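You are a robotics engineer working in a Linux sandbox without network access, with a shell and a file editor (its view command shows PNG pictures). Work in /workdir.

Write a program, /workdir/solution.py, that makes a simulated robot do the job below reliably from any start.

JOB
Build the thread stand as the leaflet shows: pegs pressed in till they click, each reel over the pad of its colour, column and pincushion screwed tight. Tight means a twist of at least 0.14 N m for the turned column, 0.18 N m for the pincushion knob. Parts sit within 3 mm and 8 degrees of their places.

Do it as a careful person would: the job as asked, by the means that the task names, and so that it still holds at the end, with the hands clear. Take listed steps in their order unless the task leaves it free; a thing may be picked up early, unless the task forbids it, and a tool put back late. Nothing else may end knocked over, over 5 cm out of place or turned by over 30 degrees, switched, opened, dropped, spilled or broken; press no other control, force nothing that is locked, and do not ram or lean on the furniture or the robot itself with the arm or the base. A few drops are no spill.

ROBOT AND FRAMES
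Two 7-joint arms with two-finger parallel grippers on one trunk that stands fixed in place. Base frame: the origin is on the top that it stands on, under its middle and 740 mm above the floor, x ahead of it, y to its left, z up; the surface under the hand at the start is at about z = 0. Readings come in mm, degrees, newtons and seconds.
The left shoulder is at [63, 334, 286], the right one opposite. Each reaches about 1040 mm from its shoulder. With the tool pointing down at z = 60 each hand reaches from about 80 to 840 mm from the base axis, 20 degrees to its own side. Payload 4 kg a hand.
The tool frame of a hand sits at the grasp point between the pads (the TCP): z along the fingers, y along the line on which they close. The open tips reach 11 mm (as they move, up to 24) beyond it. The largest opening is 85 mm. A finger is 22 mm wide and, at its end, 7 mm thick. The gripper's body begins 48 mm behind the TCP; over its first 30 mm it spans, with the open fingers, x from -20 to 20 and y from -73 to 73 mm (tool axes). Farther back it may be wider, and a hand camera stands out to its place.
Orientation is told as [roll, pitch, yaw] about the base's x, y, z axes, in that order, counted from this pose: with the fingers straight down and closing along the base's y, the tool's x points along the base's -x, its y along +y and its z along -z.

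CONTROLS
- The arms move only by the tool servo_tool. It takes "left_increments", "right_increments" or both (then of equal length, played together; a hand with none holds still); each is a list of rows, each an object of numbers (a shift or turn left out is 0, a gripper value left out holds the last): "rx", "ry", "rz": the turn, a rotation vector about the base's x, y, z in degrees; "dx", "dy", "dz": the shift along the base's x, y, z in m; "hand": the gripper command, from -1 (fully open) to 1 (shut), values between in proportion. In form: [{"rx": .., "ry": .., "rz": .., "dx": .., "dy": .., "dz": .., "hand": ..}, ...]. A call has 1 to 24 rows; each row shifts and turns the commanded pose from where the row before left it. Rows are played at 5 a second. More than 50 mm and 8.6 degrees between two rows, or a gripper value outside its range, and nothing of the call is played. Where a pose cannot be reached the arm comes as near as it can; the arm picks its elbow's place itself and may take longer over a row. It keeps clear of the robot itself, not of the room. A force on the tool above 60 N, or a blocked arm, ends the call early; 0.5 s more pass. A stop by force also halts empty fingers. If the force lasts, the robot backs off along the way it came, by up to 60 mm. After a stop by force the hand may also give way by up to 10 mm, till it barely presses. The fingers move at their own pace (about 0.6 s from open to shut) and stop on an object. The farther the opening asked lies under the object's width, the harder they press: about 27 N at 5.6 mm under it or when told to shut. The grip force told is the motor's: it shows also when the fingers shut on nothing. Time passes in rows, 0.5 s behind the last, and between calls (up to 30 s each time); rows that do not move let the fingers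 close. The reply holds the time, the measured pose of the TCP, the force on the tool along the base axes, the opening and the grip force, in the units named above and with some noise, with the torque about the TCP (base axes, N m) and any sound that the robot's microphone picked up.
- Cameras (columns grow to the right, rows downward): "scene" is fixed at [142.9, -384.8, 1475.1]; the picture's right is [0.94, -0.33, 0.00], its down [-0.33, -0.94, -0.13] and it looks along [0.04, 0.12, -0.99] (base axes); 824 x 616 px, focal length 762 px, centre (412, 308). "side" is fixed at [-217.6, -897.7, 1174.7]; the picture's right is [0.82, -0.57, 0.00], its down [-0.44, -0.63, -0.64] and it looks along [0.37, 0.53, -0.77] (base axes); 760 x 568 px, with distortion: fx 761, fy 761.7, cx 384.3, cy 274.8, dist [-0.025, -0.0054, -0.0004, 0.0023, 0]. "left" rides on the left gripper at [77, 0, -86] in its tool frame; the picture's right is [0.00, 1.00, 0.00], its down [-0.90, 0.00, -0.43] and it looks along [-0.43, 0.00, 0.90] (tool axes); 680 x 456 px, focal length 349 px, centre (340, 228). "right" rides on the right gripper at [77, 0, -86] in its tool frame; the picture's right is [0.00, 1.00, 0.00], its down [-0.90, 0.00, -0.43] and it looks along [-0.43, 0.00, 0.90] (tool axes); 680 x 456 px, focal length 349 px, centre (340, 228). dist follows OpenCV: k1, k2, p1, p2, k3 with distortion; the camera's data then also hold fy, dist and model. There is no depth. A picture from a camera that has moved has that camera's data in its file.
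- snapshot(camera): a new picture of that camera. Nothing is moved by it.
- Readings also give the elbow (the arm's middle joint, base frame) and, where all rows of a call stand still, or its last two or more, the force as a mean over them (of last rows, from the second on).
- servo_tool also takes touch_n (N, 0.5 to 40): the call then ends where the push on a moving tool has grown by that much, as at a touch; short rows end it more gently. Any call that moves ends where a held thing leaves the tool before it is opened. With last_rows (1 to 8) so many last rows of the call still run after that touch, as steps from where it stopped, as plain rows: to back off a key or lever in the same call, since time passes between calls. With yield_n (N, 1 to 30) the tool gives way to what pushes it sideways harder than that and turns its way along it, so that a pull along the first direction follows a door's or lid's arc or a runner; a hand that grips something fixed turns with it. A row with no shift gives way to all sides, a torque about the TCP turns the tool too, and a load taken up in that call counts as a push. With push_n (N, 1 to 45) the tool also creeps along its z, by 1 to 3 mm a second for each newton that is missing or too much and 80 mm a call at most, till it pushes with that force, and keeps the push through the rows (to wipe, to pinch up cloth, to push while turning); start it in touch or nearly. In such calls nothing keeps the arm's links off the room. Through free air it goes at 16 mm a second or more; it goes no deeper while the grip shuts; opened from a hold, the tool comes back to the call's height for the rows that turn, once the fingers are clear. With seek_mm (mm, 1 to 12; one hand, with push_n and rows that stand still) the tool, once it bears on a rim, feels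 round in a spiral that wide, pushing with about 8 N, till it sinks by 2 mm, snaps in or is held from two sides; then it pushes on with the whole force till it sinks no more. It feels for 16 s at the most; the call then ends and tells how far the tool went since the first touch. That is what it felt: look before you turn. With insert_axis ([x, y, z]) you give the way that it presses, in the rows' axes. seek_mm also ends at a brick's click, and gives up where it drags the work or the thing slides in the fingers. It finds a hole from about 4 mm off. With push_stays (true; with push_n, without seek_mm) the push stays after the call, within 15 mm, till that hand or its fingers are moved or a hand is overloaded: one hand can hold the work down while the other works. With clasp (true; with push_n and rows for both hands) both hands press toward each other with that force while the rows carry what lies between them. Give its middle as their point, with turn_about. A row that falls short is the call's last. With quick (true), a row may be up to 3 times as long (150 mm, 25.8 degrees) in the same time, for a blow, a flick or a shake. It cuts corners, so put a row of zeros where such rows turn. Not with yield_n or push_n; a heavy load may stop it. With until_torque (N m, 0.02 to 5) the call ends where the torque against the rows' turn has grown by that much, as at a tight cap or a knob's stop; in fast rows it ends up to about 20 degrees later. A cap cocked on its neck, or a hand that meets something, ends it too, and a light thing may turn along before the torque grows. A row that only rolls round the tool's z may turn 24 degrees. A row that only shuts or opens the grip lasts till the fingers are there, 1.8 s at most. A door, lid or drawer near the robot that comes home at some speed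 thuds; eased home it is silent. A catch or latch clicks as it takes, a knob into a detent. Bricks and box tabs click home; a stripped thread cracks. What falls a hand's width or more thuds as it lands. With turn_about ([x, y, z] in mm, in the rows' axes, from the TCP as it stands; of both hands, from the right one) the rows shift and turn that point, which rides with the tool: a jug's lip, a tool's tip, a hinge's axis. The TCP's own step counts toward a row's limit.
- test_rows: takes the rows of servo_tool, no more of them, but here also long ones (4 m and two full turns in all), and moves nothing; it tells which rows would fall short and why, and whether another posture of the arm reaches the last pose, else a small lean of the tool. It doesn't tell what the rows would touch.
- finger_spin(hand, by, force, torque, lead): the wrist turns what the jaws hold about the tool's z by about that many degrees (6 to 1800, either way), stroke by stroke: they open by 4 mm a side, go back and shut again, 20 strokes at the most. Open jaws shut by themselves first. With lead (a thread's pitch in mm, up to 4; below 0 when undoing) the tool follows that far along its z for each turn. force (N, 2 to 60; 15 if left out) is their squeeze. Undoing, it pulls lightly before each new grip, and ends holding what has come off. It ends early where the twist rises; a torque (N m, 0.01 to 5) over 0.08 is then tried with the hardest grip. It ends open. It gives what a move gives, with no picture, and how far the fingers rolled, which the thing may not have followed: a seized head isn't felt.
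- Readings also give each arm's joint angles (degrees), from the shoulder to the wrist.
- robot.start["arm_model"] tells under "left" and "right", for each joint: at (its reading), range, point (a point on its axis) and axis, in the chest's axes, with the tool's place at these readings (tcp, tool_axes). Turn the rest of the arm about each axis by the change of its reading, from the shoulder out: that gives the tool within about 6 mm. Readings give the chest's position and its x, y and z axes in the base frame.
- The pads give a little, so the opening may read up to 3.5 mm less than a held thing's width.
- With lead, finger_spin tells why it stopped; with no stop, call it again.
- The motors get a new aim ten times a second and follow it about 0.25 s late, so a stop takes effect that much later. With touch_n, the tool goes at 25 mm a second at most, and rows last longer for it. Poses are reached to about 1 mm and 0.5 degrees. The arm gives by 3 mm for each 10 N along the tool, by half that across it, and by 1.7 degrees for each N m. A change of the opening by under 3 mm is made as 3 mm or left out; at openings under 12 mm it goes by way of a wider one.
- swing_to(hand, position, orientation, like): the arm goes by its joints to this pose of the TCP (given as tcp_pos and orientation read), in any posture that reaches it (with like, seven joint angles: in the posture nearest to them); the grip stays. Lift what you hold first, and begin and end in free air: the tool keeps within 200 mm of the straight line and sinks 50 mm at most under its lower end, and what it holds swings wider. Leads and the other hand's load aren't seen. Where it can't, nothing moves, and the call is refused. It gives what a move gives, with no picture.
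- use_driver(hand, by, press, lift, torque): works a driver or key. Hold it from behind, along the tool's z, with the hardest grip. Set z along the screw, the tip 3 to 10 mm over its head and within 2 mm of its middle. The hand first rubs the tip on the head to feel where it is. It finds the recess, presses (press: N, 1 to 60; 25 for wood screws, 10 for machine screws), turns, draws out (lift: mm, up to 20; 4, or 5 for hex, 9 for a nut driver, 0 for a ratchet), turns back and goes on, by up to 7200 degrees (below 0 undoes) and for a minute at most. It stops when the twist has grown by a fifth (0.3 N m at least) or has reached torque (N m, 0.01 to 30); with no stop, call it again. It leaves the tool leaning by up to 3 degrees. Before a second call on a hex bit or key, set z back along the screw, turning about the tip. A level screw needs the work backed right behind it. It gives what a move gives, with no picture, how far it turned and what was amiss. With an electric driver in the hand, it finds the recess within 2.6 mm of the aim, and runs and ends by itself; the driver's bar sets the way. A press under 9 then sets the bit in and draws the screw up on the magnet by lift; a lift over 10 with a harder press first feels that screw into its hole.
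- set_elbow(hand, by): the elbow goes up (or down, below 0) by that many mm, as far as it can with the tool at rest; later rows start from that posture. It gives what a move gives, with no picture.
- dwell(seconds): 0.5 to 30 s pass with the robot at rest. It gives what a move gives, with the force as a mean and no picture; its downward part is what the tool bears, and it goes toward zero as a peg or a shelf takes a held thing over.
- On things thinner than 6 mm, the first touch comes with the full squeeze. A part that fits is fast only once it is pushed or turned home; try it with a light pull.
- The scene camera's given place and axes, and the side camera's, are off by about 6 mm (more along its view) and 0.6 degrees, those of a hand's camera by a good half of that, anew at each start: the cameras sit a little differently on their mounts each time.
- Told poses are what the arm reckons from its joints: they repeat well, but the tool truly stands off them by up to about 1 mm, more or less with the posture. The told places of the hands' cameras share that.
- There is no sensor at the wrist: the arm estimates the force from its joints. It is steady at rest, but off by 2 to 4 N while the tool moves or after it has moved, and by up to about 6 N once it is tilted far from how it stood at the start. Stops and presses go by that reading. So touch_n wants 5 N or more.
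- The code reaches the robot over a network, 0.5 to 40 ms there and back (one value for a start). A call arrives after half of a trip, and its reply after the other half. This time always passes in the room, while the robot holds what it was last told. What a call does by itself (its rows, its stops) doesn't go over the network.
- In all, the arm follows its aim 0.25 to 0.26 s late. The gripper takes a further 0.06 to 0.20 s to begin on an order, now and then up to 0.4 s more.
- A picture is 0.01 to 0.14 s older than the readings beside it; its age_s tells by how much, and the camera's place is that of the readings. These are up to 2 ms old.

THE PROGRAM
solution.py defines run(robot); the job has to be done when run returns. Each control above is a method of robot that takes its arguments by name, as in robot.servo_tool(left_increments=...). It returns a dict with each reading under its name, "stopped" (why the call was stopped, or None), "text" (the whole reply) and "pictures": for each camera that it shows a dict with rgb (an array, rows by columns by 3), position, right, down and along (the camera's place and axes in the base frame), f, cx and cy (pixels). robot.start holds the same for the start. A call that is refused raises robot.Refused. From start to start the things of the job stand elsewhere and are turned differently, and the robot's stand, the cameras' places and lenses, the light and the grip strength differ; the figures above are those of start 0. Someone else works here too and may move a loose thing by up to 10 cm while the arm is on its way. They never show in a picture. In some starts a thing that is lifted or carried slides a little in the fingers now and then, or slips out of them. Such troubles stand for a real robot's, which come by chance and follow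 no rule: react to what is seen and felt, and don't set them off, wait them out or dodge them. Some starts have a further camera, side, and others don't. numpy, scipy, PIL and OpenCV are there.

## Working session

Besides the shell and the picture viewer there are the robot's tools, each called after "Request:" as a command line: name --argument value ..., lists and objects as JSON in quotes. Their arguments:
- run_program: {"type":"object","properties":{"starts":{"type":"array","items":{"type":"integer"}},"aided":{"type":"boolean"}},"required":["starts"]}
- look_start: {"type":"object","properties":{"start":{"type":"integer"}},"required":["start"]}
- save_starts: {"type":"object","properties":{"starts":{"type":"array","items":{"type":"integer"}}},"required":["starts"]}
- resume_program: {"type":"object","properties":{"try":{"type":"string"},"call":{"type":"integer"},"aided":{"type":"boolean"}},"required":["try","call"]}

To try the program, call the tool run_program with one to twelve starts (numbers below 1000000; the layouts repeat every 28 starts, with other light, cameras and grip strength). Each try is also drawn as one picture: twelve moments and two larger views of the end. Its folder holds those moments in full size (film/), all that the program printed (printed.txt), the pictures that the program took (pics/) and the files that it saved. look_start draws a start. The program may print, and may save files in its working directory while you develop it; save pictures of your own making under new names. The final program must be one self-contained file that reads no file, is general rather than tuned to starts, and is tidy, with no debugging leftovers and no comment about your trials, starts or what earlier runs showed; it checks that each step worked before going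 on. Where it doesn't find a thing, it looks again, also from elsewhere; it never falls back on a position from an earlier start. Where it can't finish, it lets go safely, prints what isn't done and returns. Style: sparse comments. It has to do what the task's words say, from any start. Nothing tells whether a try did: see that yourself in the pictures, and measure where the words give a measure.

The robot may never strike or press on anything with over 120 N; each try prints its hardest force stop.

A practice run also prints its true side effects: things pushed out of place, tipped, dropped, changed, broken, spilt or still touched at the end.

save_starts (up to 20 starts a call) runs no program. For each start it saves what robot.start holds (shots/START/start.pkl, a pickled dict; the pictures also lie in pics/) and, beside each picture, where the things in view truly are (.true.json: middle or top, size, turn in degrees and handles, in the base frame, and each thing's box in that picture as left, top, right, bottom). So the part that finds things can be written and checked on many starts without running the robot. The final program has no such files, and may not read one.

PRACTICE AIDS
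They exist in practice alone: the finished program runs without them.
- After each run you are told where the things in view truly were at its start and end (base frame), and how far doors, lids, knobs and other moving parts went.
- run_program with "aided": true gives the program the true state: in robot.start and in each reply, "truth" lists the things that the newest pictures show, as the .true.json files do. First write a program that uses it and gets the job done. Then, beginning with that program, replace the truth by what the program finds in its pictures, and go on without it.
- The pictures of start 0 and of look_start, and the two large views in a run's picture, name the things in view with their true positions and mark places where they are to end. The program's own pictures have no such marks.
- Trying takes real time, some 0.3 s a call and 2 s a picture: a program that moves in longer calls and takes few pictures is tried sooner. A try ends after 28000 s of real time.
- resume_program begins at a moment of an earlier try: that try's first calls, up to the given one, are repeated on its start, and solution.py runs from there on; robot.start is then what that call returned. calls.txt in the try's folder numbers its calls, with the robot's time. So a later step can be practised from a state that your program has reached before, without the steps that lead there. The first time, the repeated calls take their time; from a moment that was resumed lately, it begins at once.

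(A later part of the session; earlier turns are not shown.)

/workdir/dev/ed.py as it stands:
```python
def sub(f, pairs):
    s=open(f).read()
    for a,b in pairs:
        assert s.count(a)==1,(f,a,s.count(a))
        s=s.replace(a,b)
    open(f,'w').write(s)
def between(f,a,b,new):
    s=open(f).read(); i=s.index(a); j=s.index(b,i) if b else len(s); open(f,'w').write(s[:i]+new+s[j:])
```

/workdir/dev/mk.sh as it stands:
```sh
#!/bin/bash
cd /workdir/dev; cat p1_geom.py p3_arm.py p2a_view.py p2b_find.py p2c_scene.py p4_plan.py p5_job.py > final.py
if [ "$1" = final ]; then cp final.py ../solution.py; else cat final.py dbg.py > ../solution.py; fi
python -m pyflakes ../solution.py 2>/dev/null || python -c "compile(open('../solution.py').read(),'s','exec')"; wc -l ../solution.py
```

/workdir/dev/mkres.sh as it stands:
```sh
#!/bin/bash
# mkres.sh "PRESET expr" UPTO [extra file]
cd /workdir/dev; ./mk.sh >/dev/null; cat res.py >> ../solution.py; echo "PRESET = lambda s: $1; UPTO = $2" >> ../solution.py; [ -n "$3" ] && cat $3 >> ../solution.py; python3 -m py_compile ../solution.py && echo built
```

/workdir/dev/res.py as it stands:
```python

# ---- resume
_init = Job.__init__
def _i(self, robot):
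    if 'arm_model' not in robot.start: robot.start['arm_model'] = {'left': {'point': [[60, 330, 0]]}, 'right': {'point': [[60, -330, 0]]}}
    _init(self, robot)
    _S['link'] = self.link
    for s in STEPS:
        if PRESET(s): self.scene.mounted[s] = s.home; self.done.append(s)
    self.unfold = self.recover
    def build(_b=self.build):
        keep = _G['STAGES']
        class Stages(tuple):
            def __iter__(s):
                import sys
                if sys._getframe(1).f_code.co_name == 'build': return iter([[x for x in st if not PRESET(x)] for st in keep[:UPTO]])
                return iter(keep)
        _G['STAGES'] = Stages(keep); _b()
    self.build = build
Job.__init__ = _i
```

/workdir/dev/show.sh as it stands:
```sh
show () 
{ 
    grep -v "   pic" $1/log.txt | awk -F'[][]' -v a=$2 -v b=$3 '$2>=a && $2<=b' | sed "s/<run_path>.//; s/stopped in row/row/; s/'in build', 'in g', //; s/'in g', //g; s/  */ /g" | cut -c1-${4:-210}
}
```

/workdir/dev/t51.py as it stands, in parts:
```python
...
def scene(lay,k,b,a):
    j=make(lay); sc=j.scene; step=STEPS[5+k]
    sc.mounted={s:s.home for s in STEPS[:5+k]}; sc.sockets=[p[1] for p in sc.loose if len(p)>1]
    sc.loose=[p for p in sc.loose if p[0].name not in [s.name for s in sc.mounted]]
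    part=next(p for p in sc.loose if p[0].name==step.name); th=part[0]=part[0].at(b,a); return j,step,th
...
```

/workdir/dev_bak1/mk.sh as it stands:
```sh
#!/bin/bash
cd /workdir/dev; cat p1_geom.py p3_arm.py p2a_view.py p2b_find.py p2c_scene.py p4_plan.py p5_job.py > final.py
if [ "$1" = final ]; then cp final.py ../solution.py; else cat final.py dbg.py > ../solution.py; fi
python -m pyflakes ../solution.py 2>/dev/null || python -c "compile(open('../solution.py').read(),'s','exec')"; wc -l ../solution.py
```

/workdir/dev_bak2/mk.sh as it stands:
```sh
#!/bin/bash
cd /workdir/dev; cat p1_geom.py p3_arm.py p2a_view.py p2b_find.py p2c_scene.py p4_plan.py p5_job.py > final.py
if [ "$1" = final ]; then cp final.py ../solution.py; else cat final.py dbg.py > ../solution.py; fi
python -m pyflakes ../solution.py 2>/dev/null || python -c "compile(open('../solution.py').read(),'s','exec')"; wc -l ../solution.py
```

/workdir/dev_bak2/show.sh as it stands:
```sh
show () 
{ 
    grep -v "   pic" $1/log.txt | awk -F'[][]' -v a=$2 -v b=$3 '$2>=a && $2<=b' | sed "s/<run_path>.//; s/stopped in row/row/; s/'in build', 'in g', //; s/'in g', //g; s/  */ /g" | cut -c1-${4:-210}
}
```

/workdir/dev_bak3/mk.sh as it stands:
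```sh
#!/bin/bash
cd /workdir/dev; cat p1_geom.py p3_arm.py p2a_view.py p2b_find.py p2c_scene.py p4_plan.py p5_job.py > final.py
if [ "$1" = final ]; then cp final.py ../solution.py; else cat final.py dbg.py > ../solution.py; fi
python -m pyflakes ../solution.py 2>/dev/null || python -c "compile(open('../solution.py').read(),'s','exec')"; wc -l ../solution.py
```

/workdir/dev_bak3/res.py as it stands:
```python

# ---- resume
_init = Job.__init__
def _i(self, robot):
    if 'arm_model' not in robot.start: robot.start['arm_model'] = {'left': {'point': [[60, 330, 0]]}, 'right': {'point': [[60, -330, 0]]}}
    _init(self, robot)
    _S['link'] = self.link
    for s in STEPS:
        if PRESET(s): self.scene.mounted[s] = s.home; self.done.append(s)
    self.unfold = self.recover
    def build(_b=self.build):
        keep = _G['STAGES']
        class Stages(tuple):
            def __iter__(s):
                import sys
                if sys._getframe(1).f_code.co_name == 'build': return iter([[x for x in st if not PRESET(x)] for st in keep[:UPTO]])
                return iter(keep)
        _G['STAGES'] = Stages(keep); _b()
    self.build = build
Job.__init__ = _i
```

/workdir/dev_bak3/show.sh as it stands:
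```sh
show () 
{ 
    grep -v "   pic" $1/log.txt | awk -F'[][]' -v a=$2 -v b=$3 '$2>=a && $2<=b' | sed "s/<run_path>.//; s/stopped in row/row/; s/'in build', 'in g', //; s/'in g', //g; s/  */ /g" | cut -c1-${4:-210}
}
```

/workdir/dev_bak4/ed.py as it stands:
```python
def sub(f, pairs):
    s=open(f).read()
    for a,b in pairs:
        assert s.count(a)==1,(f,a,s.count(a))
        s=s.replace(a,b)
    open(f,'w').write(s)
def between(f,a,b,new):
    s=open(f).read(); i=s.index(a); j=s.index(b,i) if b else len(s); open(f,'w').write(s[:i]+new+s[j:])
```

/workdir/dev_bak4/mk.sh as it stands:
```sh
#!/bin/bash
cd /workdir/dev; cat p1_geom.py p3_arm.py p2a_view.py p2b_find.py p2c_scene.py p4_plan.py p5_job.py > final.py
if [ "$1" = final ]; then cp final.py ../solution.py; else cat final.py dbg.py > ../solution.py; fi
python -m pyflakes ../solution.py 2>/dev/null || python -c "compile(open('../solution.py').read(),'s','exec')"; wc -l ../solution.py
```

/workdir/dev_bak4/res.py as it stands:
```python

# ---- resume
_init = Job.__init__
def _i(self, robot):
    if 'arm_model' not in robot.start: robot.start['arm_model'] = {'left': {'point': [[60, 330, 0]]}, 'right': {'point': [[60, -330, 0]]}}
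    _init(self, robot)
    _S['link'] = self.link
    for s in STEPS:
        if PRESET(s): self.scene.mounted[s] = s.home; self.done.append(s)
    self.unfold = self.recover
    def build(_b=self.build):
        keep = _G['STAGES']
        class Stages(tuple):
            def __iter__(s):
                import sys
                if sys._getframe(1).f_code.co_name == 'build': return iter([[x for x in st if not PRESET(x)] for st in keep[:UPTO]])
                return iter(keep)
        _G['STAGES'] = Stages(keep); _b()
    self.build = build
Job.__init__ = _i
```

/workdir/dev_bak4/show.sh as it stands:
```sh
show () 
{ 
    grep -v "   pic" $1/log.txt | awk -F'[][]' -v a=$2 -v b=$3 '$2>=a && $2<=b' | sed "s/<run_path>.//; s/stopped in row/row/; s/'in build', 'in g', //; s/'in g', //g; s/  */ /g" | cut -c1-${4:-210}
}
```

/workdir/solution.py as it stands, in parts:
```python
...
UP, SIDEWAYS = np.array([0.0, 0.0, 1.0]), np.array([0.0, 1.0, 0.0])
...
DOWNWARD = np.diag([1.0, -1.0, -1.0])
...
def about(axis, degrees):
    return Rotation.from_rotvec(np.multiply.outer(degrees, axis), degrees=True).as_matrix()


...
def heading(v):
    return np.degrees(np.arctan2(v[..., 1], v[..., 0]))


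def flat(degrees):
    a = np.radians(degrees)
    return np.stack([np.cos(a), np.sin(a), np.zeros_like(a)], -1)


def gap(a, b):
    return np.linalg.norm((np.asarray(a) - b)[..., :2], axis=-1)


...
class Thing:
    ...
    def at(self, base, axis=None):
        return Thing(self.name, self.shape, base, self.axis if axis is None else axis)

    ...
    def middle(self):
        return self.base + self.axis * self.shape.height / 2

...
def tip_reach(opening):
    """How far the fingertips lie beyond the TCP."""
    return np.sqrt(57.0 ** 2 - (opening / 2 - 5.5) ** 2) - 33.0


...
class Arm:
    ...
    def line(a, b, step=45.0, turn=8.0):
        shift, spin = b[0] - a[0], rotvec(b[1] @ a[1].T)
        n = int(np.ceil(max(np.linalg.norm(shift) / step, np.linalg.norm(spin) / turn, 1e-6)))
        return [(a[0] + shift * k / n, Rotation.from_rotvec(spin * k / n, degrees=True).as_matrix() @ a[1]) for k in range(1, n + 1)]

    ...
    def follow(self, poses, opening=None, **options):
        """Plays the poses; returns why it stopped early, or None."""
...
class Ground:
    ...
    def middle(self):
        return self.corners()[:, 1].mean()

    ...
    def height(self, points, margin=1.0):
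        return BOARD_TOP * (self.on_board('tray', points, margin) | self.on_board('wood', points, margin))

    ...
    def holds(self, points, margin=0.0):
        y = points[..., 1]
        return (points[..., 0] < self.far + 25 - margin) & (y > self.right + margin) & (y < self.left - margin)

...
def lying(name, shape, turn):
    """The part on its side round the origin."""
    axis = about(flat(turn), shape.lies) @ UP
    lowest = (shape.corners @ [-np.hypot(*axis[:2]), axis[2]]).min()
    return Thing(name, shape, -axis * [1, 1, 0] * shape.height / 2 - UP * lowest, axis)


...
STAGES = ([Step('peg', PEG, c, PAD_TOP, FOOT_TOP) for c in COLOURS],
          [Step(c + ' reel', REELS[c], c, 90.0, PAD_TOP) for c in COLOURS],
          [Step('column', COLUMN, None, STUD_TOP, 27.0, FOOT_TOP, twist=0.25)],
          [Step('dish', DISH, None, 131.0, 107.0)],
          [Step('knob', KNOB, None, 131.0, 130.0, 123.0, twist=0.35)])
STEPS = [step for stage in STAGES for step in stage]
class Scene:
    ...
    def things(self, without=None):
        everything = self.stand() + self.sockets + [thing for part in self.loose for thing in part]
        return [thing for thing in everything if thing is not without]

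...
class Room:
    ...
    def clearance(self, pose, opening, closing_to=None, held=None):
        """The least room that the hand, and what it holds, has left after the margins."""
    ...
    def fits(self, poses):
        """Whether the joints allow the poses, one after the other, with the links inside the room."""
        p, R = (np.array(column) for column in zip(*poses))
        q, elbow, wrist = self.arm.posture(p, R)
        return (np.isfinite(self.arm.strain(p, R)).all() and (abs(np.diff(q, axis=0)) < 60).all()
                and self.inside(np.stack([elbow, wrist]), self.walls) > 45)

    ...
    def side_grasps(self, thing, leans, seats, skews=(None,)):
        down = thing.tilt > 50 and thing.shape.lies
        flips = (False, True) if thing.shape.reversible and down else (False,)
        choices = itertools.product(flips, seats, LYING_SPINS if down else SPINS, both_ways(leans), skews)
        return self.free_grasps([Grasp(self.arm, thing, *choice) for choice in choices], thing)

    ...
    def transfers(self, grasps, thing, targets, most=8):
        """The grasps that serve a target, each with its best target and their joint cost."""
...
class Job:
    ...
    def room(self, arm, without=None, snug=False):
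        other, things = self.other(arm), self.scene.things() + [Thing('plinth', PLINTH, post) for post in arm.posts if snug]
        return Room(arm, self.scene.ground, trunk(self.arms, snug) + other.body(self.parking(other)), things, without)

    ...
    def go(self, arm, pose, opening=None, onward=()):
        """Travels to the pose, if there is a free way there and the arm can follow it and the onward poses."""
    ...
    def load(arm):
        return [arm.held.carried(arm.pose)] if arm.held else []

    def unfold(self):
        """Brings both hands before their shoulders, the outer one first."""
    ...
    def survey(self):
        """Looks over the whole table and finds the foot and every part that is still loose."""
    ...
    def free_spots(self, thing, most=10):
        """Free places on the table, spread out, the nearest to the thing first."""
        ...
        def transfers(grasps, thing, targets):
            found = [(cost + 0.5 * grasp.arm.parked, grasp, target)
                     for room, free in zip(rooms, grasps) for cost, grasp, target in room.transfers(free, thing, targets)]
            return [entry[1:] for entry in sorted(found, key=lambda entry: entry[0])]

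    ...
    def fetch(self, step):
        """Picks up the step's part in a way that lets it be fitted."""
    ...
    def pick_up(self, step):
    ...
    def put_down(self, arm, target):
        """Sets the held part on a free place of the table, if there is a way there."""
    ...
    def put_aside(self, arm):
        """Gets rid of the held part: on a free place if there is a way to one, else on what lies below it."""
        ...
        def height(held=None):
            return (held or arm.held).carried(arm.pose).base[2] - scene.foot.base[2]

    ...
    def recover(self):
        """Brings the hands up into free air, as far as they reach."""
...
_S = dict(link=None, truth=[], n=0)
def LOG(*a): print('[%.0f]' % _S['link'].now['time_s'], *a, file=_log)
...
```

Request:
resume_program --try "024_start135" --call 291 --aided true

```text
start 135: the program ran to its end; ended at 645 s after 136 calls; force stops 0; side effects: none; picture: runs/030_start135/film.png
truly, at the start (base frame, mm): thread stand foot middle [226.0, 189.0, 18.0], turned -94.0 degrees; red cotton reel middle [298.0, 389.0, 31.0], turned -77.0 degrees; yellow cotton reel middle [159.0, 529.0, 31.0], turned -145.0 degrees; green cotton reel middle [290.0, 559.0, 31.0], turned 66.0 degrees; blue cotton reel middle [107.0, 431.0, 23.0], turned -69.0 degrees; white cotton reel middle [193.0, 475.0, 31.0], turned 13.0 degrees; pin dish middle [264.0, -238.0, 13.0], turned -39.0 degrees; wooden peg middle [175.0, 20.0, 42.0], turned -90.0 degrees; wooden peg middle [175.0, -30.0, 42.0], turned -90.0 degrees; wooden peg middle [175.0, -80.0, 42.0], turned -90.0 degrees; wooden peg middle [175.0, -130.0, 42.0], turned -90.0 degrees; wooden peg middle [175.0, -180.0, 42.0], turned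 -90.0 degrees; turned column middle [250.0, 20.0, 63.0], turned -90.0 degrees; pincushion knob middle [281.0, -111.0, 33.0], turned 107.0 degrees; thread stand leaflet middle [547.0, 99.0, 133.0], turned -91.0 degrees; thread stand board middle [280.0, -80.0, 12.0], turned -90.0 degrees
truly, at the end (base frame, mm): thread stand foot middle [226.0, 189.0, 18.0], turned -94.0 degrees; red cotton reel middle [172.0, 193.0, 56.0], turned -82.0 degrees; yellow cotton reel middle [205.0, 138.0, 56.0], turned 114.0 degrees; green cotton reel middle [268.0, 154.0, 56.0], turned -1.0 degrees; blue cotton reel middle [272.0, 219.0, 56.0], turned 13.0 degrees; white cotton reel middle [212.0, 243.0, 56.0], turned -41.0 degrees; pin dish middle [264.0, -238.0, 13.0], turned -38.0 degrees; wooden peg middle [171.0, 193.0, 56.0], turned -76.0 degrees; wooden peg middle [206.0, 138.0, 56.0], turned -89.0 degrees; wooden peg middle [268.0, 154.0, 56.0], turned -101.0 degrees; wooden peg middle [273.0, 219.0, 56.0], turned -91.0 degrees; wooden peg middle [213.0, 243.0, 56.0], turned -79.0 degrees; turned column middle [250.0, 20.0, 63.0], turned -90.0 degrees; pincushion knob middle [281.0, -111.0, 33.0], turned 107.0 degrees; reel board middle [280.0, 450.0, 9.0], turned -90.0 degrees; thread stand board middle [280.0, -80.0, 12.0], turned -90.0 degrees
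Setback: the blue reel is not where it was.
Not done: column, dish, knob.
sim 644 s, real 223 s
```

```bash
cd /workdir; cp keep/solution_026.py solution.py; source dev/show.sh; show runs/030_start135 0 9999 230 | tail -60
```

```text
[416] TROUBLE NoneType: None []
[417] SURVEY call 1
[421] #4 swing_to l {} [229.8 90.1 310. ] F [-0.2 -2.1 1.9] Tz 0.00 w 84.8 
[436] foot found True foot [224.4 185. 17.5] t0.0 err [-1.6 -4. -0.5] tt0 [0.83, 0.83]
[451] test_rows every row is in reach
[465] trim left [-3.2 -0.3 -2.8 0.1 -0.2 0.1] [0.87, 0.88]
[472] #32 swing_to l {} [227.6 554.2 269.7] F [ 0.6 -1. 2.2] Tz 0.04 w 13.9 
[487] trim right [ 1.8 -0.7 4.1 -0.2 0.1 0.1] [0.84, 0.84]
[487] parts 4 dis[264, -238, 13]/7?0.77 blu[61, 400, 16]/89 col[249, 19, 62]/0 kno[280, -112, 33]/0 ground -455.0 820.0 425.0 12
[487] STEP blue reel call 39
[510] grasp left spin 0.0 lean -37 True 9 q [-61. 35. 6. 134. 2. 48. 6.]
[510] refit blue reel [ 60.4 398.2 14.8] t90.1 err [-0.6 -1.8 -0.2] tt90 S0.93 moved [-0.9 -1.6 -0.9] 2
[515] #46 servo_tool l {'touch_n': 7.0} [ 67.6 410.2 24.6] F [-1.6 -3. 0.8] Tz 0.27 w 56.8 
[519] put_down [ 72. 625. 19.] [ 1. -0. 0.]
[522] carried [ 72. 625. 19.] spin 75.0 w 45.9 q [-76. 32. 12. 117. -10. 48. 5.]
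[525] #53 servo_tool l {'touch_n': 5.0} [ 94.7 634.8 29.3] F [-1.1 -1. 1. ] Tz 0.20 w 45.9 row 9 (left hand): the force on the tool changed by as much as w 
[532] grasp left spin 180.0 lean -60 False 32 q [ -18. 42. 54. 124. -8. 42. -106.]
[532] refit blue reel [ 94.3 621.3 15.8] t91.3 err [-0.7 29.3 -0.2] tt90 S0.24 moved [-0.7 -3.7 -0.2] 2
[532] TROUBLE Trouble: the blue reel is not where it was ['in install', 'in fetch', 'in pick_up', 'in close_in']
[534] SURVEY call 58
[535] #59 set_elbow l {'by': 200} [110.1 624.4 201.2] F [-0.8 -1.8 2.5] Tz 0.00 w 45.5 
[554] #72 swing_to r {} [204.8 -44.7 264.9] F [ 3. -1. -1.7] Tz -0.08 w 85.1 
[562] foot found True foot [226.5 189.4 17.5] t0.0 err [ 0.5 0.4 -0.5] tt0 [0.84, 0.84]
[562] parts 4 blu[95, 592, 16]/90 col[250, 20, 62]/1 kno[280, -111, 33]/0 dis[264, -239, 15]/5 ground -455.0 820.0 425.0 12
[562] STEP blue reel call 82
[578] #84 swing_to l {} [174.9 514.9 264.5] F [-0.1 -2.5 -0.3] Tz 0.11 w 85.1 
[581] grasp left spin 0.0 lean 60 True 32 q [-50. 30. 2. 127. 31. 47. 26.]
[581] refit blue reel [ 94.3 591.5 15.2] t90.0 err [-0.7 -0.5 -0.8] tt90 S0.99 moved [-1.2 -0.2 -0.3] 2
[585] #88 servo_tool l {'touch_n': 7.0} [108.7 590.8 26.3] F [ 0.1 -1.9 0.9] Tz 0.05 w 45.2 
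[589] put_down [ 95. 700. 0.] [0. 0. 1.]
[596] carried [ 95. 700. 0.] spin 180.0 w 30.7 q [ -16. 71. 58. 100. -3. 62. -115.]
[596] held blue reel [ 94.9 699.7 67.9] t0.0 err [-1.1 -0.3 -0.1] tt0 base [-26.9 -0.7 28.1] was [-26.7 0. 28.6] tilt 60.1 S0.95 8
[600] #97 servo_tool l {'touch_n': 5.0} [106. 701.5 37. ] F [-1.4 -0.9 1.3] Tz 0.37 w 30.7 row 7 (left hand): the force on the tool changed by as much as w 
[605] #100 set_elbow l {'by': 200} [105.4 701.4 107. ] F [-0.7 -3.7 -0.5] Tz -0.17 w 44.9 
[612] grasp left spin 15.0 lean -10 False 32 q [-113. 40. -53. 112. 46. 59. 19.]
[612] refit blue reel [ 96.1 700.9 22.1] t0.1 err [ 0.1 -0.1 -0.9] tt0 S0.94 moved [ 1.1 0.9 -0.7] 12
[616] #105 servo_tool l {'touch_n': 7.0} [ 97.8 700.5 41.9] F [-0.4 -2.1 2.3] Tz 0.15 w 44.9 
[624] #111 set_elbow l {'by': 200} [ 98. 700.7 107.5] F [ 0.2 -1.3 -0.2] Tz -0.02 w 32.0 
[628] carried [273.3 218.3 32. ] spin 315.0 w 32.0 q [ -9. 18. -49. 126. 18. 54. -7.]
[628] held blue reel [272.5 217.2 138.1] t0.3 err [ 0.5 0.2 -0.9] tt0 base [ 6.2 0.3 42.8] was [ 5.8 0. 42.8] tilt -10.1 S0.97 8
[628] foot foot [226. 189.2 17.5] t0.0 err [-0. 0.2 -0.5] tt0 turn 175.7 [0.85]
[631] #115 servo_tool l {'touch_n': 7.0} [273.1 217.4 136.5] F [ 1.5 -1.4 1.7] Tz 0.16 w 32.0 
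[637] #119 servo_tool l {'touch_n': 7.0} [273.1 217.7 75.4] F [ 0.8 -0.2 1.4] Tz 0.24 w 32.0 row 16 (left hand): the force on the tool changed by as much as 
[639] foot foot [226. 189.4 17.5] t0.0 err [ 0. 0.4 -0.5] tt0 turn 175.7 [0.84]
[639] height 32.7 blue reel [272.6 218.6 55.7] t0.0 err [ 0.6 -0.4 -0.3] tt0 [0.59, 0.28, 0.27, 0.28, 0.28, 0.34, 0.35, 0.31, 0.37, 0.23, 0.16, 0.14]
```

```bash
cd /workdir/dev; ./mkres.sh "s in STEPS[:8]" 2
```

```text
built
```

Request:
resume_program --try "027_start214" --call 260 --aided false

```text
start 214: the program ran to its end; ended at 567 s after 88 calls; force stops 0; side effects: none; picture: runs/031_start214/film.png
truly, at the start (base frame, mm): thread stand foot middle [223.0, -23.0, 18.0], turned -72.0 degrees; red cotton reel middle [324.0, 148.0, 31.0], turned 176.0 degrees; yellow cotton reel middle [218.0, 276.0, 31.0], turned 18.0 degrees; green cotton reel middle [234.0, 436.0, 15.0], turned -7.0 degrees; blue cotton reel middle [78.0, 239.0, 23.0], turned -67.0 degrees; white cotton reel middle [130.0, 391.0, 26.0], turned 91.0 degrees; pin dish middle [259.0, -314.0, 16.0], turned 89.0 degrees; wooden peg middle [175.0, -180.0, 42.0], turned -90.0 degrees; wooden peg middle [175.0, -230.0, 42.0], turned -90.0 degrees; wooden peg middle [175.0, -280.0, 42.0], turned -90.0 degrees; wooden peg middle [175.0, -330.0, 42.0], turned -90.0 degrees; wooden peg middle [175.0, -380.0, 42.0], turned -90.0 degrees; turned column middle [250.0, -180.0, 63.0], turned -90.0 degrees; pincushion knob middle [364.0, -179.0, 33.0], turned -164.0 degrees; thread stand leaflet middle [546.0, 69.0, 133.0], turned -88.0 degrees; reel board middle [280.0, 250.0, 9.0], turned -90.0 degrees
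truly, at the end (base frame, mm): thread stand foot middle [223.0, -23.0, 18.0], turned -72.0 degrees; red cotton reel middle [170.0, -41.0, 56.0], turned 150.0 degrees; yellow cotton reel middle [223.0, -79.0, 56.0], turned 32.0 degrees; green cotton reel middle [275.0, -40.0, 56.0], turned -15.0 degrees; blue cotton reel middle [255.0, 21.0, 56.0], turned 30.0 degrees; white cotton reel middle [190.0, 21.0, 56.0], turned 74.0 degrees; pin dish middle [259.0, -313.0, 16.0], turned 89.0 degrees; wooden peg middle [170.0, -41.0, 56.0], turned -84.0 degrees; wooden peg middle [223.0, -78.0, 56.0], turned -88.0 degrees; wooden peg middle [275.0, -40.0, 56.0], turned -165.0 degrees; wooden peg middle [255.0, 21.0, 56.0], turned -162.0 degrees; wooden peg middle [190.0, 21.0, 56.0], turned 157.0 degrees; turned column middle [250.0, -178.0, 63.0], turned -90.0 degrees; pincushion knob middle [364.0, -178.0, 33.0], turned -164.0 degrees; thread stand board middle [279.0, -279.0, 12.0], turned -90.0 degrees; reel board middle [280.0, 250.0, 9.0], turned -90.0 degrees
Not done: column, dish, knob.
sim 567 s, real 192 s
```

```bash
cd /workdir; cp keep/solution_026.py solution.py; source dev/show.sh; show runs/031_start214 0 9999 230 | tail -60
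```

```text
[410] TROUBLE NoneType: None []
[410] SURVEY call 0
[431] foot found True foot [221.9 -25.5 17.5] t0.0 [0.49, 0.5]
[444] test_rows every row is in reach
[455] #30 set_elbow l {'by': 200} [226.1 -34.5 170.2] F [-1. 0.9 -1.8] Tz -0.25 w 85.2 
[461] trim left [-0.2 3.9 -6.8 0.2 -0.3 -0.2] [0.83, 0.82]
[471] #35 swing_to l {} [309.3 457. 269.5] F [-1.2 0.6 -0.2] Tz -0.12 w 14.4 
[485] trim right [ 2.3 -1.2 -11. 0.2 -0.1 -0.2] [0.8, 0.81]
[485] parts 5 whi[130, 391, 25]/16?0.86 blu[362, -267, 24]/90 col[251, -178, 62]/0 kno[365, -178, 33]/1 dis[260, -313, 16]/0 ground -645.0 615.0 425.0 12
[485] STEP blue reel call 42
[498] #43 set_elbow r {'by': 200} [226.8 -14.8 155.4] F [ 0.3 2.1 -0.5] Tz -0.04 w 85.2 
[501] grasp right spin 180.0 lean -60 False 32 q [-24. 34. -15. 116. -20. 50. 142.]
[501] refit blue reel [ 361.5 -266.4 22.4] t90.0 S0.93 moved [-0.8 0.9 -1.1] 2
[506] #47 servo_tool r {'touch_n': 7.0} [ 367.8 -279. 34.5] F [-1.4 0.6 2.7] Tz 0.04 w 45.2 
[516] carried [255.4 21.3 32. ] spin 105.0 w 30.8 q [ 75. 63. -8. 62. 29. 114. 19.]
[516] held blue reel [256.8 19.9 139.1] t3.3 base [24.6 1. 29.3] was [26.7 0. 28. ] tilt -57.1 S0.92 8
[516] foot foot [223.9 -25.4 17.5] t0.0 turn -161.8 [0.65, 0.29, 0.63, 0.3, 0.65]
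[520] #54 servo_tool r {'touch_n': 7.0} [252.2 29.9 129.5] F [0.5 0.7 1. ] Tz -0.37 w 30.8 
[525] #55 servo_tool r {'touch_n': 7.0} [252.3 30.2 69.7] F [ 0.3 -0.1 2.7] Tz -0.30 w 30.8 row 17 (right hand): the force on the tool changed by as much as 
[527] foot foot [223.7 -25.4 17.5] t0.0 turn -161.7 [0.61, 0.41, 0.61, 0.29, 0.61]
[527] height 32.9 blue reel [256.2 19.7 55.9] t0.0 [0.3, 0.31, 0.3, 0.28, 0.26, 0.25, 0.17, 0.32, 0.31, 0.2, 0.14, 0.15]
[527] STEP white reel call 58
[538] grasp left spin 210.0 lean -45 False 32 q [-22. 24. 18. 139. -2. 50. 27.]
[538] refit white reel [129.8 392.4 26.1] t15.2 S0.89 moved [-0.6 1. 1.3] 12
[543] #64 servo_tool l {'touch_n': 7.0} [135.3 397.2 48.5] F [-1.8 0.2 -1.4] Tz -0.12 w 45.2 
[550] carried [191.1 18.9 32. ] spin 0.0 w 30.8 q [ 36. 40. -8. 99. -25. 78. -30.]
[550] held white reel [192.5 19.2 138. ] t1.1 base [22.7 -0.3 38.3] was [22.5 -0. 38.9] tilt -43.6 S0.92 8
[550] foot foot [221. -23.1 17.5] t0.0 turn -161.4 [0.7, 0.26, 0.7, 0.7, 0.18]
[553] #70 servo_tool l {'touch_n': 7.0} [198.2 20.4 136.7] F [ 1.3 -0.6 -0.4] Tz -0.25 w 30.8 
[559] #74 servo_tool l {'touch_n': 7.0} [198.5 21. 76.1] F [0. 0.7 0.8] Tz -0.06 w 30.8 row 17 (left hand): the force on the tool changed by as much as 
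[561] foot foot [220.6 -23.2 17.5] t0.0 turn -161.4 [0.65, 0.49, 0.54, 0.63, 0.5]
[561] height 32.9 white reel [188. 22. 55.9] t0.0 [0.29, 0.19, 0.17, 0.19, 0.19, 0.25, 0.31, 0.45, 0.47, 0.2, 0.19, 0.17]
```

```bash
cd /workdir/dev; cat > stage.py <<'E'

# ---- staging beside the post
def _true(name):
    t = [t for t in _S['truth'] if name.split()[0] + ' cotton' in t['name']]
    return t and (t[0]['centre'], t[0]['tilt'], 'r %.0f phi %.0f' % (gap(t[0]['centre'], [60, 330, 0]), heading(np.array(t[0]['centre']) - [60, 330, 0])))
def _get(self, step):
    for k in range(6):
        try:
            if self.lost: self.survey()
            for a in self.arms:
                if a.held: self.put_aside(a)
            if k == 0: print('   lies at', _true(step.name), [(p[0].middle.round().tolist(), round(p[0].tilt)) for p in self.scene.loose if p[0].name == step.name])
            return self.fetch(step)
        except (Trouble, self.link.robot.Refused) as e:
            print('   setback', e); self.recover()
def _stage(self):
    rng = np.random.default_rng(); post = np.array([60., 330, 0]); self.unfold()
    self.scene.open_steps = lambda: STAGES[1]
    self.survey()
    names = [p[0].name for p in sorted(self.scene.loose, key=lambda p: gap(p[0].middle, post)) if 'reel' in p[0].name]
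    for name in names[1:3]:
        step = next(s for s in STEPS if s.name == name)
        if gap(next(p[0].middle for p in self.scene.loose if p[0].name == name), post) < 165:
            arm = _get(self, step); t = self.load(arm)[0]
            any(self.put_down(arm, t.at(s, UP)) for s in self.free_spots(t, 30) if gap(s, post) > 300)
    step = next(s for s in STEPS if s.name == names[0]); arm = _get(self, step)
    for n in range(5):
        if not arm: print('FAILED'); return
        for _ in range(300):
            phi = rng.uniform(-100, 100); out = flat(phi); stand = rng.random() < 0.45
            t = Thing(step.name, step.shape, np.zeros(3)) if stand else lying(step.name, step.shape, rng.uniform(0, 360))
            spot = post + out * 122; t = t.at(t.base + spot + UP * (self.scene.ground.height(spot, 20) + 3 * (not stand)))
            R = about(UP, phi) @ about(SIDEWAYS, 40.) @ DOWNWARD; tip = R[:, 2] * tip_reach(20.)
            z = 13 + self.scene.ground.height(post + out * 190, 45)
            a = (post + out * 160 + UP * z - tip, R); hover = (a[0] + UP * 70, R)
            ex = (step.shape.radius if stand else 16 * abs(np.cross(t.axis, out)[2]) + 23 * abs(t.axis @ out) * 0.7)
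            b = (post + out * (46 + 2 * ex + 8 + rng.choice([0, 0, 5, 12])) + UP * z - tip, R)
            pusher = next((x for x in self.arms if self.room(x).fits([hover, a, b]) and min(self.room(x).clearance(q, 20.) for q in (hover, a, b)) > 0), None)
            if pusher and self.scene.ground.holds(spot, 130 if phi > 0 else 0) and not self.scene.ground.height(spot, 20) * stand and all(gap(spot, o.middle) > o.shape.radius + 45 for o in self.scene.things()):
                try:
                    if self.put_down(arm, t): break
                except Trouble as e:
                    print('   staging', e); self.recover(); self.lost = True; break
        else: print('no staging'); return
        if not self.lost and self.go(pusher, hover, 20.):
            pusher.follow(pusher.line(pusher.aim, a), touch_n=7.); pusher.follow(pusher.line(pusher.aim, b, step=5.), touch_n=6.)
            pusher.follow(pusher.line(pusher.aim, a) + pusher.line(a, hover) + [hover])
        print('case', n, 'stand' if stand else 'lie', round(phi)); LOG('CASE', n)
        self.lost = True; t0 = self.link.now['time_s']; arm = _get(self, step)
        print('   ->', 'fetched' if arm else 'FAILED', '%.0f s' % (self.link.now['time_s'] - t0))
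Job.build = _stage
_fp = Job.find_parts
E
./mk.sh >/dev/null; cat stage.py >> ../solution.py; python3 -m py_compile ../solution.py && echo built
```

```text
built
```

Request:
run_program --starts '[242,247,228]' --aided true

```text
start 242: the program ran to its end; ended at 303 s after 163 calls; force stops 0; side effects: none; picture: runs/032_start242/film.png
truly, at the start (base frame, mm): thread stand foot middle [223.0, -23.0, 18.0], turned -72.0 degrees; red cotton reel middle [324.0, 148.0, 31.0], turned 176.0 degrees; yellow cotton reel middle [218.0, 276.0, 31.0], turned 18.0 degrees; green cotton reel middle [234.0, 436.0, 15.0], turned -7.0 degrees; blue cotton reel middle [78.0, 239.0, 23.0], turned -67.0 degrees; white cotton reel middle [130.0, 391.0, 26.0], turned 91.0 degrees; pin dish middle [259.0, -314.0, 16.0], turned 89.0 degrees; wooden peg middle [175.0, -180.0, 42.0], turned -90.0 degrees; wooden peg middle [175.0, -230.0, 42.0], turned -90.0 degrees; wooden peg middle [175.0, -280.0, 42.0], turned -90.0 degrees; wooden peg middle [175.0, -330.0, 42.0], turned -90.0 degrees; wooden peg middle [175.0, -380.0, 42.0], turned -90.0 degrees; turned column middle [250.0, -180.0, 63.0], turned -90.0 degrees; pincushion knob middle [364.0, -179.0, 33.0], turned -164.0 degrees; thread stand leaflet middle [546.0, 69.0, 133.0], turned -88.0 degrees; thread stand board middle [280.0, -280.0, 12.0], turned -90.0 degrees
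truly, at the end (base frame, mm): thread stand foot middle [223.0, -23.0, 18.0], turned -72.0 degrees; red cotton reel middle [324.0, 148.0, 31.0], turned 176.0 degrees; yellow cotton reel middle [218.0, 276.0, 31.0], turned 18.0 degrees; green cotton reel middle [234.0, 436.0, 15.0], turned -7.0 degrees; blue cotton reel middle [344.0, 427.0, 23.0], turned -57.0 degrees; white cotton reel middle [345.0, 525.0, 23.0], turned 0.0 degrees; pin dish middle [259.0, -314.0, 16.0], turned 89.0 degrees; wooden peg middle [175.0, -180.0, 42.0], turned -90.0 degrees; wooden peg middle [175.0, -230.0, 42.0], turned -90.0 degrees; wooden peg middle [175.0, -280.0, 42.0], turned -90.0 degrees; wooden peg middle [175.0, -330.0, 42.0], turned -90.0 degrees; wooden peg middle [175.0, -380.0, 42.0], turned -90.0 degrees; turned column middle [250.0, -180.0, 63.0], turned -90.0 degrees; pincushion knob middle [364.0, -179.0, 33.0], turned -164.0 degrees; thread stand board middle [280.0, -280.0, 12.0], turned -90.0 degrees; reel board middle [280.0, 250.0, 9.0], turned -90.0 degrees
   lies at ([130.0, 391.0, 26.0], 15, 'r 93 phi 41') [([131.0, 392.0, 26.0], 16)]
   lies at ([78.0, 239.0, 23.0], 0, 'r 93 phi -79') [([78.0, 240.0, 22.0], 1)]
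case 0 stand -58
   lies at ([96.0, 274.0, 23.0], 0, 'r 67 phi -57') [([96.0, 274.0, 23.0], 1)]
   -> fetched 116 s
no staging
Not done: peg in the red pad, peg in the yellow pad, peg in the green pad, peg in the blue pad, peg in the white pad, red reel, yellow reel, green reel, blue reel, white reel, column, dish, knob.
sim 304 s, real 278 s

start 247: the program ran to its end; ended at 235 s after 128 calls; force stops 0; side effects: none; picture: runs/032_start247/film.png
truly, at the start (base frame, mm): thread stand foot middle [226.0, 189.0, 18.0], turned -94.0 degrees; red cotton reel middle [298.0, 389.0, 31.0], turned -77.0 degrees; yellow cotton reel middle [159.0, 529.0, 31.0], turned -145.0 degrees; green cotton reel middle [290.0, 559.0, 31.0], turned 66.0 degrees; blue cotton reel middle [107.0, 431.0, 23.0], turned -69.0 degrees; white cotton reel middle [193.0, 475.0, 31.0], turned 13.0 degrees; pin dish middle [264.0, -238.0, 13.0], turned -38.0 degrees; wooden peg middle [175.0, 20.0, 42.0], turned -90.0 degrees; wooden peg middle [175.0, -30.0, 42.0], turned -90.0 degrees; wooden peg middle [175.0, -80.0, 42.0], turned -90.0 degrees; wooden peg middle [175.0, -130.0, 42.0], turned -90.0 degrees; wooden peg middle [175.0, -180.0, 42.0], turned -90.0 degrees; turned column middle [250.0, 20.0, 63.0], turned -90.0 degrees; pincushion knob middle [281.0, -111.0, 33.0], turned 107.0 degrees; thread stand leaflet middle [547.0, 100.0, 133.0], turned -90.0 degrees; thread stand board middle [280.0, -80.0, 12.0], turned -90.0 degrees
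truly, at the end (base frame, mm): thread stand foot middle [226.0, 189.0, 18.0], turned -94.0 degrees; red cotton reel middle [298.0, 389.0, 31.0], turned -77.0 degrees; yellow cotton reel middle [159.0, 529.0, 31.0], turned -145.0 degrees; green cotton reel middle [290.0, 559.0, 31.0], turned 66.0 degrees; blue cotton reel middle [96.0, 625.0, 23.0], turned -145.0 degrees; white cotton reel middle [193.0, 475.0, 31.0], turned 13.0 degrees; pin dish middle [264.0, -238.0, 13.0], turned -38.0 degrees; wooden peg middle [175.0, 20.0, 42.0], turned -90.0 degrees; wooden peg middle [175.0, -30.0, 42.0], turned -90.0 degrees; wooden peg middle [175.0, -80.0, 42.0], turned -90.0 degrees; wooden peg middle [175.0, -130.0, 42.0], turned -90.0 degrees; wooden peg middle [175.0, -180.0, 42.0], turned -90.0 degrees; turned column middle [250.0, 20.0, 63.0], turned -90.0 degrees; pincushion knob middle [281.0, -111.0, 33.0], turned 107.0 degrees; reel board middle [280.0, 450.0, 9.0], turned -90.0 degrees; thread stand board middle [280.0, -80.0, 12.0], turned -90.0 degrees
   lies at ([107.0, 431.0, 23.0], 0, 'r 111 phi 65') [([105.0, 430.0, 22.0], 1)]
case 0 stand 96
   lies at ([54.0, 399.0, 23.0], 0, 'r 69 phi 95') [([53.0, 398.0, 22.0], 1)]
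   -> fetched 89 s
no staging
Not done: peg in the red pad, peg in the yellow pad, peg in the green pad, peg in the blue pad, peg in the white pad, red reel, yellow reel, green reel, blue reel, white reel, column, dish, knob.
sim 235 s, real 208 s

start 228: the program ran to its end; ended at 265 s after 146 calls; force stops 0; side effects: none; picture: runs/032_start228/film.png
truly, at the start (base frame, mm): thread stand foot middle [220.0, -20.0, 18.0], turned -80.0 degrees; red cotton reel middle [277.0, 312.0, 31.0], turned 158.0 degrees; yellow cotton reel middle [161.0, 318.0, 31.0], turned -161.0 degrees; green cotton reel middle [336.0, 183.0, 31.0], turned -154.0 degrees; blue cotton reel middle [66.0, 160.0, 23.0], turned 40.0 degrees; white cotton reel middle [225.0, 369.0, 31.0], turned 37.0 degrees; pin dish middle [265.0, -439.0, 13.0], turned 142.0 degrees; wooden peg middle [175.0, -180.0, 42.0], turned -90.0 degrees; wooden peg middle [175.0, -230.0, 42.0], turned -90.0 degrees; wooden peg middle [175.0, -280.0, 42.0], turned -90.0 degrees; wooden peg middle [175.0, -330.0, 42.0], turned -90.0 degrees; wooden peg middle [175.0, -380.0, 42.0], turned -90.0 degrees; turned column middle [250.0, -180.0, 63.0], turned -90.0 degrees; pincushion knob middle [313.0, -280.0, 33.0], turned 94.0 degrees; thread stand leaflet middle [531.0, 81.0, 133.0], turned -89.0 degrees; thread stand board middle [280.0, -280.0, 12.0], turned -90.0 degrees
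truly, at the end (base frame, mm): thread stand foot middle [220.0, -20.0, 18.0], turned -80.0 degrees; red cotton reel middle [277.0, 312.0, 31.0], turned 158.0 degrees; yellow cotton reel middle [344.0, 75.0, 23.0], turned 150.0 degrees; green cotton reel middle [336.0, 183.0, 31.0], turned -154.0 degrees; blue cotton reel middle [66.0, 160.0, 23.0], turned 40.0 degrees; white cotton reel middle [225.0, 369.0, 31.0], turned 37.0 degrees; pin dish middle [265.0, -439.0, 13.0], turned 142.0 degrees; wooden peg middle [175.0, -180.0, 42.0], turned -90.0 degrees; wooden peg middle [175.0, -230.0, 42.0], turned -90.0 degrees; wooden peg middle [175.0, -280.0, 42.0], turned -90.0 degrees; wooden peg middle [175.0, -330.0, 42.0], turned -90.0 degrees; wooden peg middle [175.0, -380.0, 42.0], turned -90.0 degrees; turned column middle [250.0, -180.0, 63.0], turned -90.0 degrees; pincushion knob middle [313.0, -280.0, 33.0], turned 94.0 degrees; thread stand board middle [280.0, -280.0, 12.0], turned -90.0 degrees; reel board middle [280.0, 250.0, 9.0], turned -90.0 degrees
   lies at ([161.0, 318.0, 31.0], 0, 'r 102 phi -7') [([162.0, 320.0, 31.0], 2)]
case 0 stand -72
   lies at ([82.0, 262.0, 23.0], 0, 'r 71 phi -72') [([83.0, 264.0, 22.0], 0)]
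   -> fetched 95 s
no staging
Not done: peg in the red pad, peg in the yellow pad, peg in the green pad, peg in the blue pad, peg in the white pad, red reel, yellow reel, green reel, blue reel, white reel, column, dish, knob.
sim 265 s, real 227 s
```

```bash
cd /workdir/dev; python3 - <<'E'
from ed import *
sub('stage.py',[("""        for _ in range(300):
""","""        t = self.load(arm)[0]; t.shape = t.shape.plain
        any(self.put_down(arm, t.at(s, UP)) for s in self.free_spots(t, 30))
        if arm.held: self.put_aside(arm)
        if self.lost: self.survey()
        part = next(p for p in self.scene.loose if p[0].name == step.name)
        rooms = [self.room(x, part[0]) for x in self.arms]
        free = [r.side_grasps(part[0], (45,), (32,)) + r.side_grasps(part[0], (60,), (32,)) for r in rooms]
        for _ in range(300):
"""),
("stand = rng.random() < 0.45","stand = rng.random() < 0.12"),
("rng.choice([0, 0, 5, 12])","rng.choice([-6, -6, 0, 8])"),
("""                try:
                    if self.put_down(arm, t): break
""","""                plan = [(part, g, t) for r, f in zip(rooms, free) for _, g, _ in r.transfers(f, part[0], [t], 3)]
                if not plan: continue
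                try:
                    self.options = lambda step: plan
                    try: got = self.pick_up(step)
                    finally: del self.options
                    if not got: continue
                    if not self.put_down(got[0], t): self.put_aside(got[0]); self.lost = True
                    break
""")])
E
./mk.sh >/dev/null; cat stage.py >> ../solution.py; python3 -m py_compile ../solution.py && echo built
```

```text
built
```

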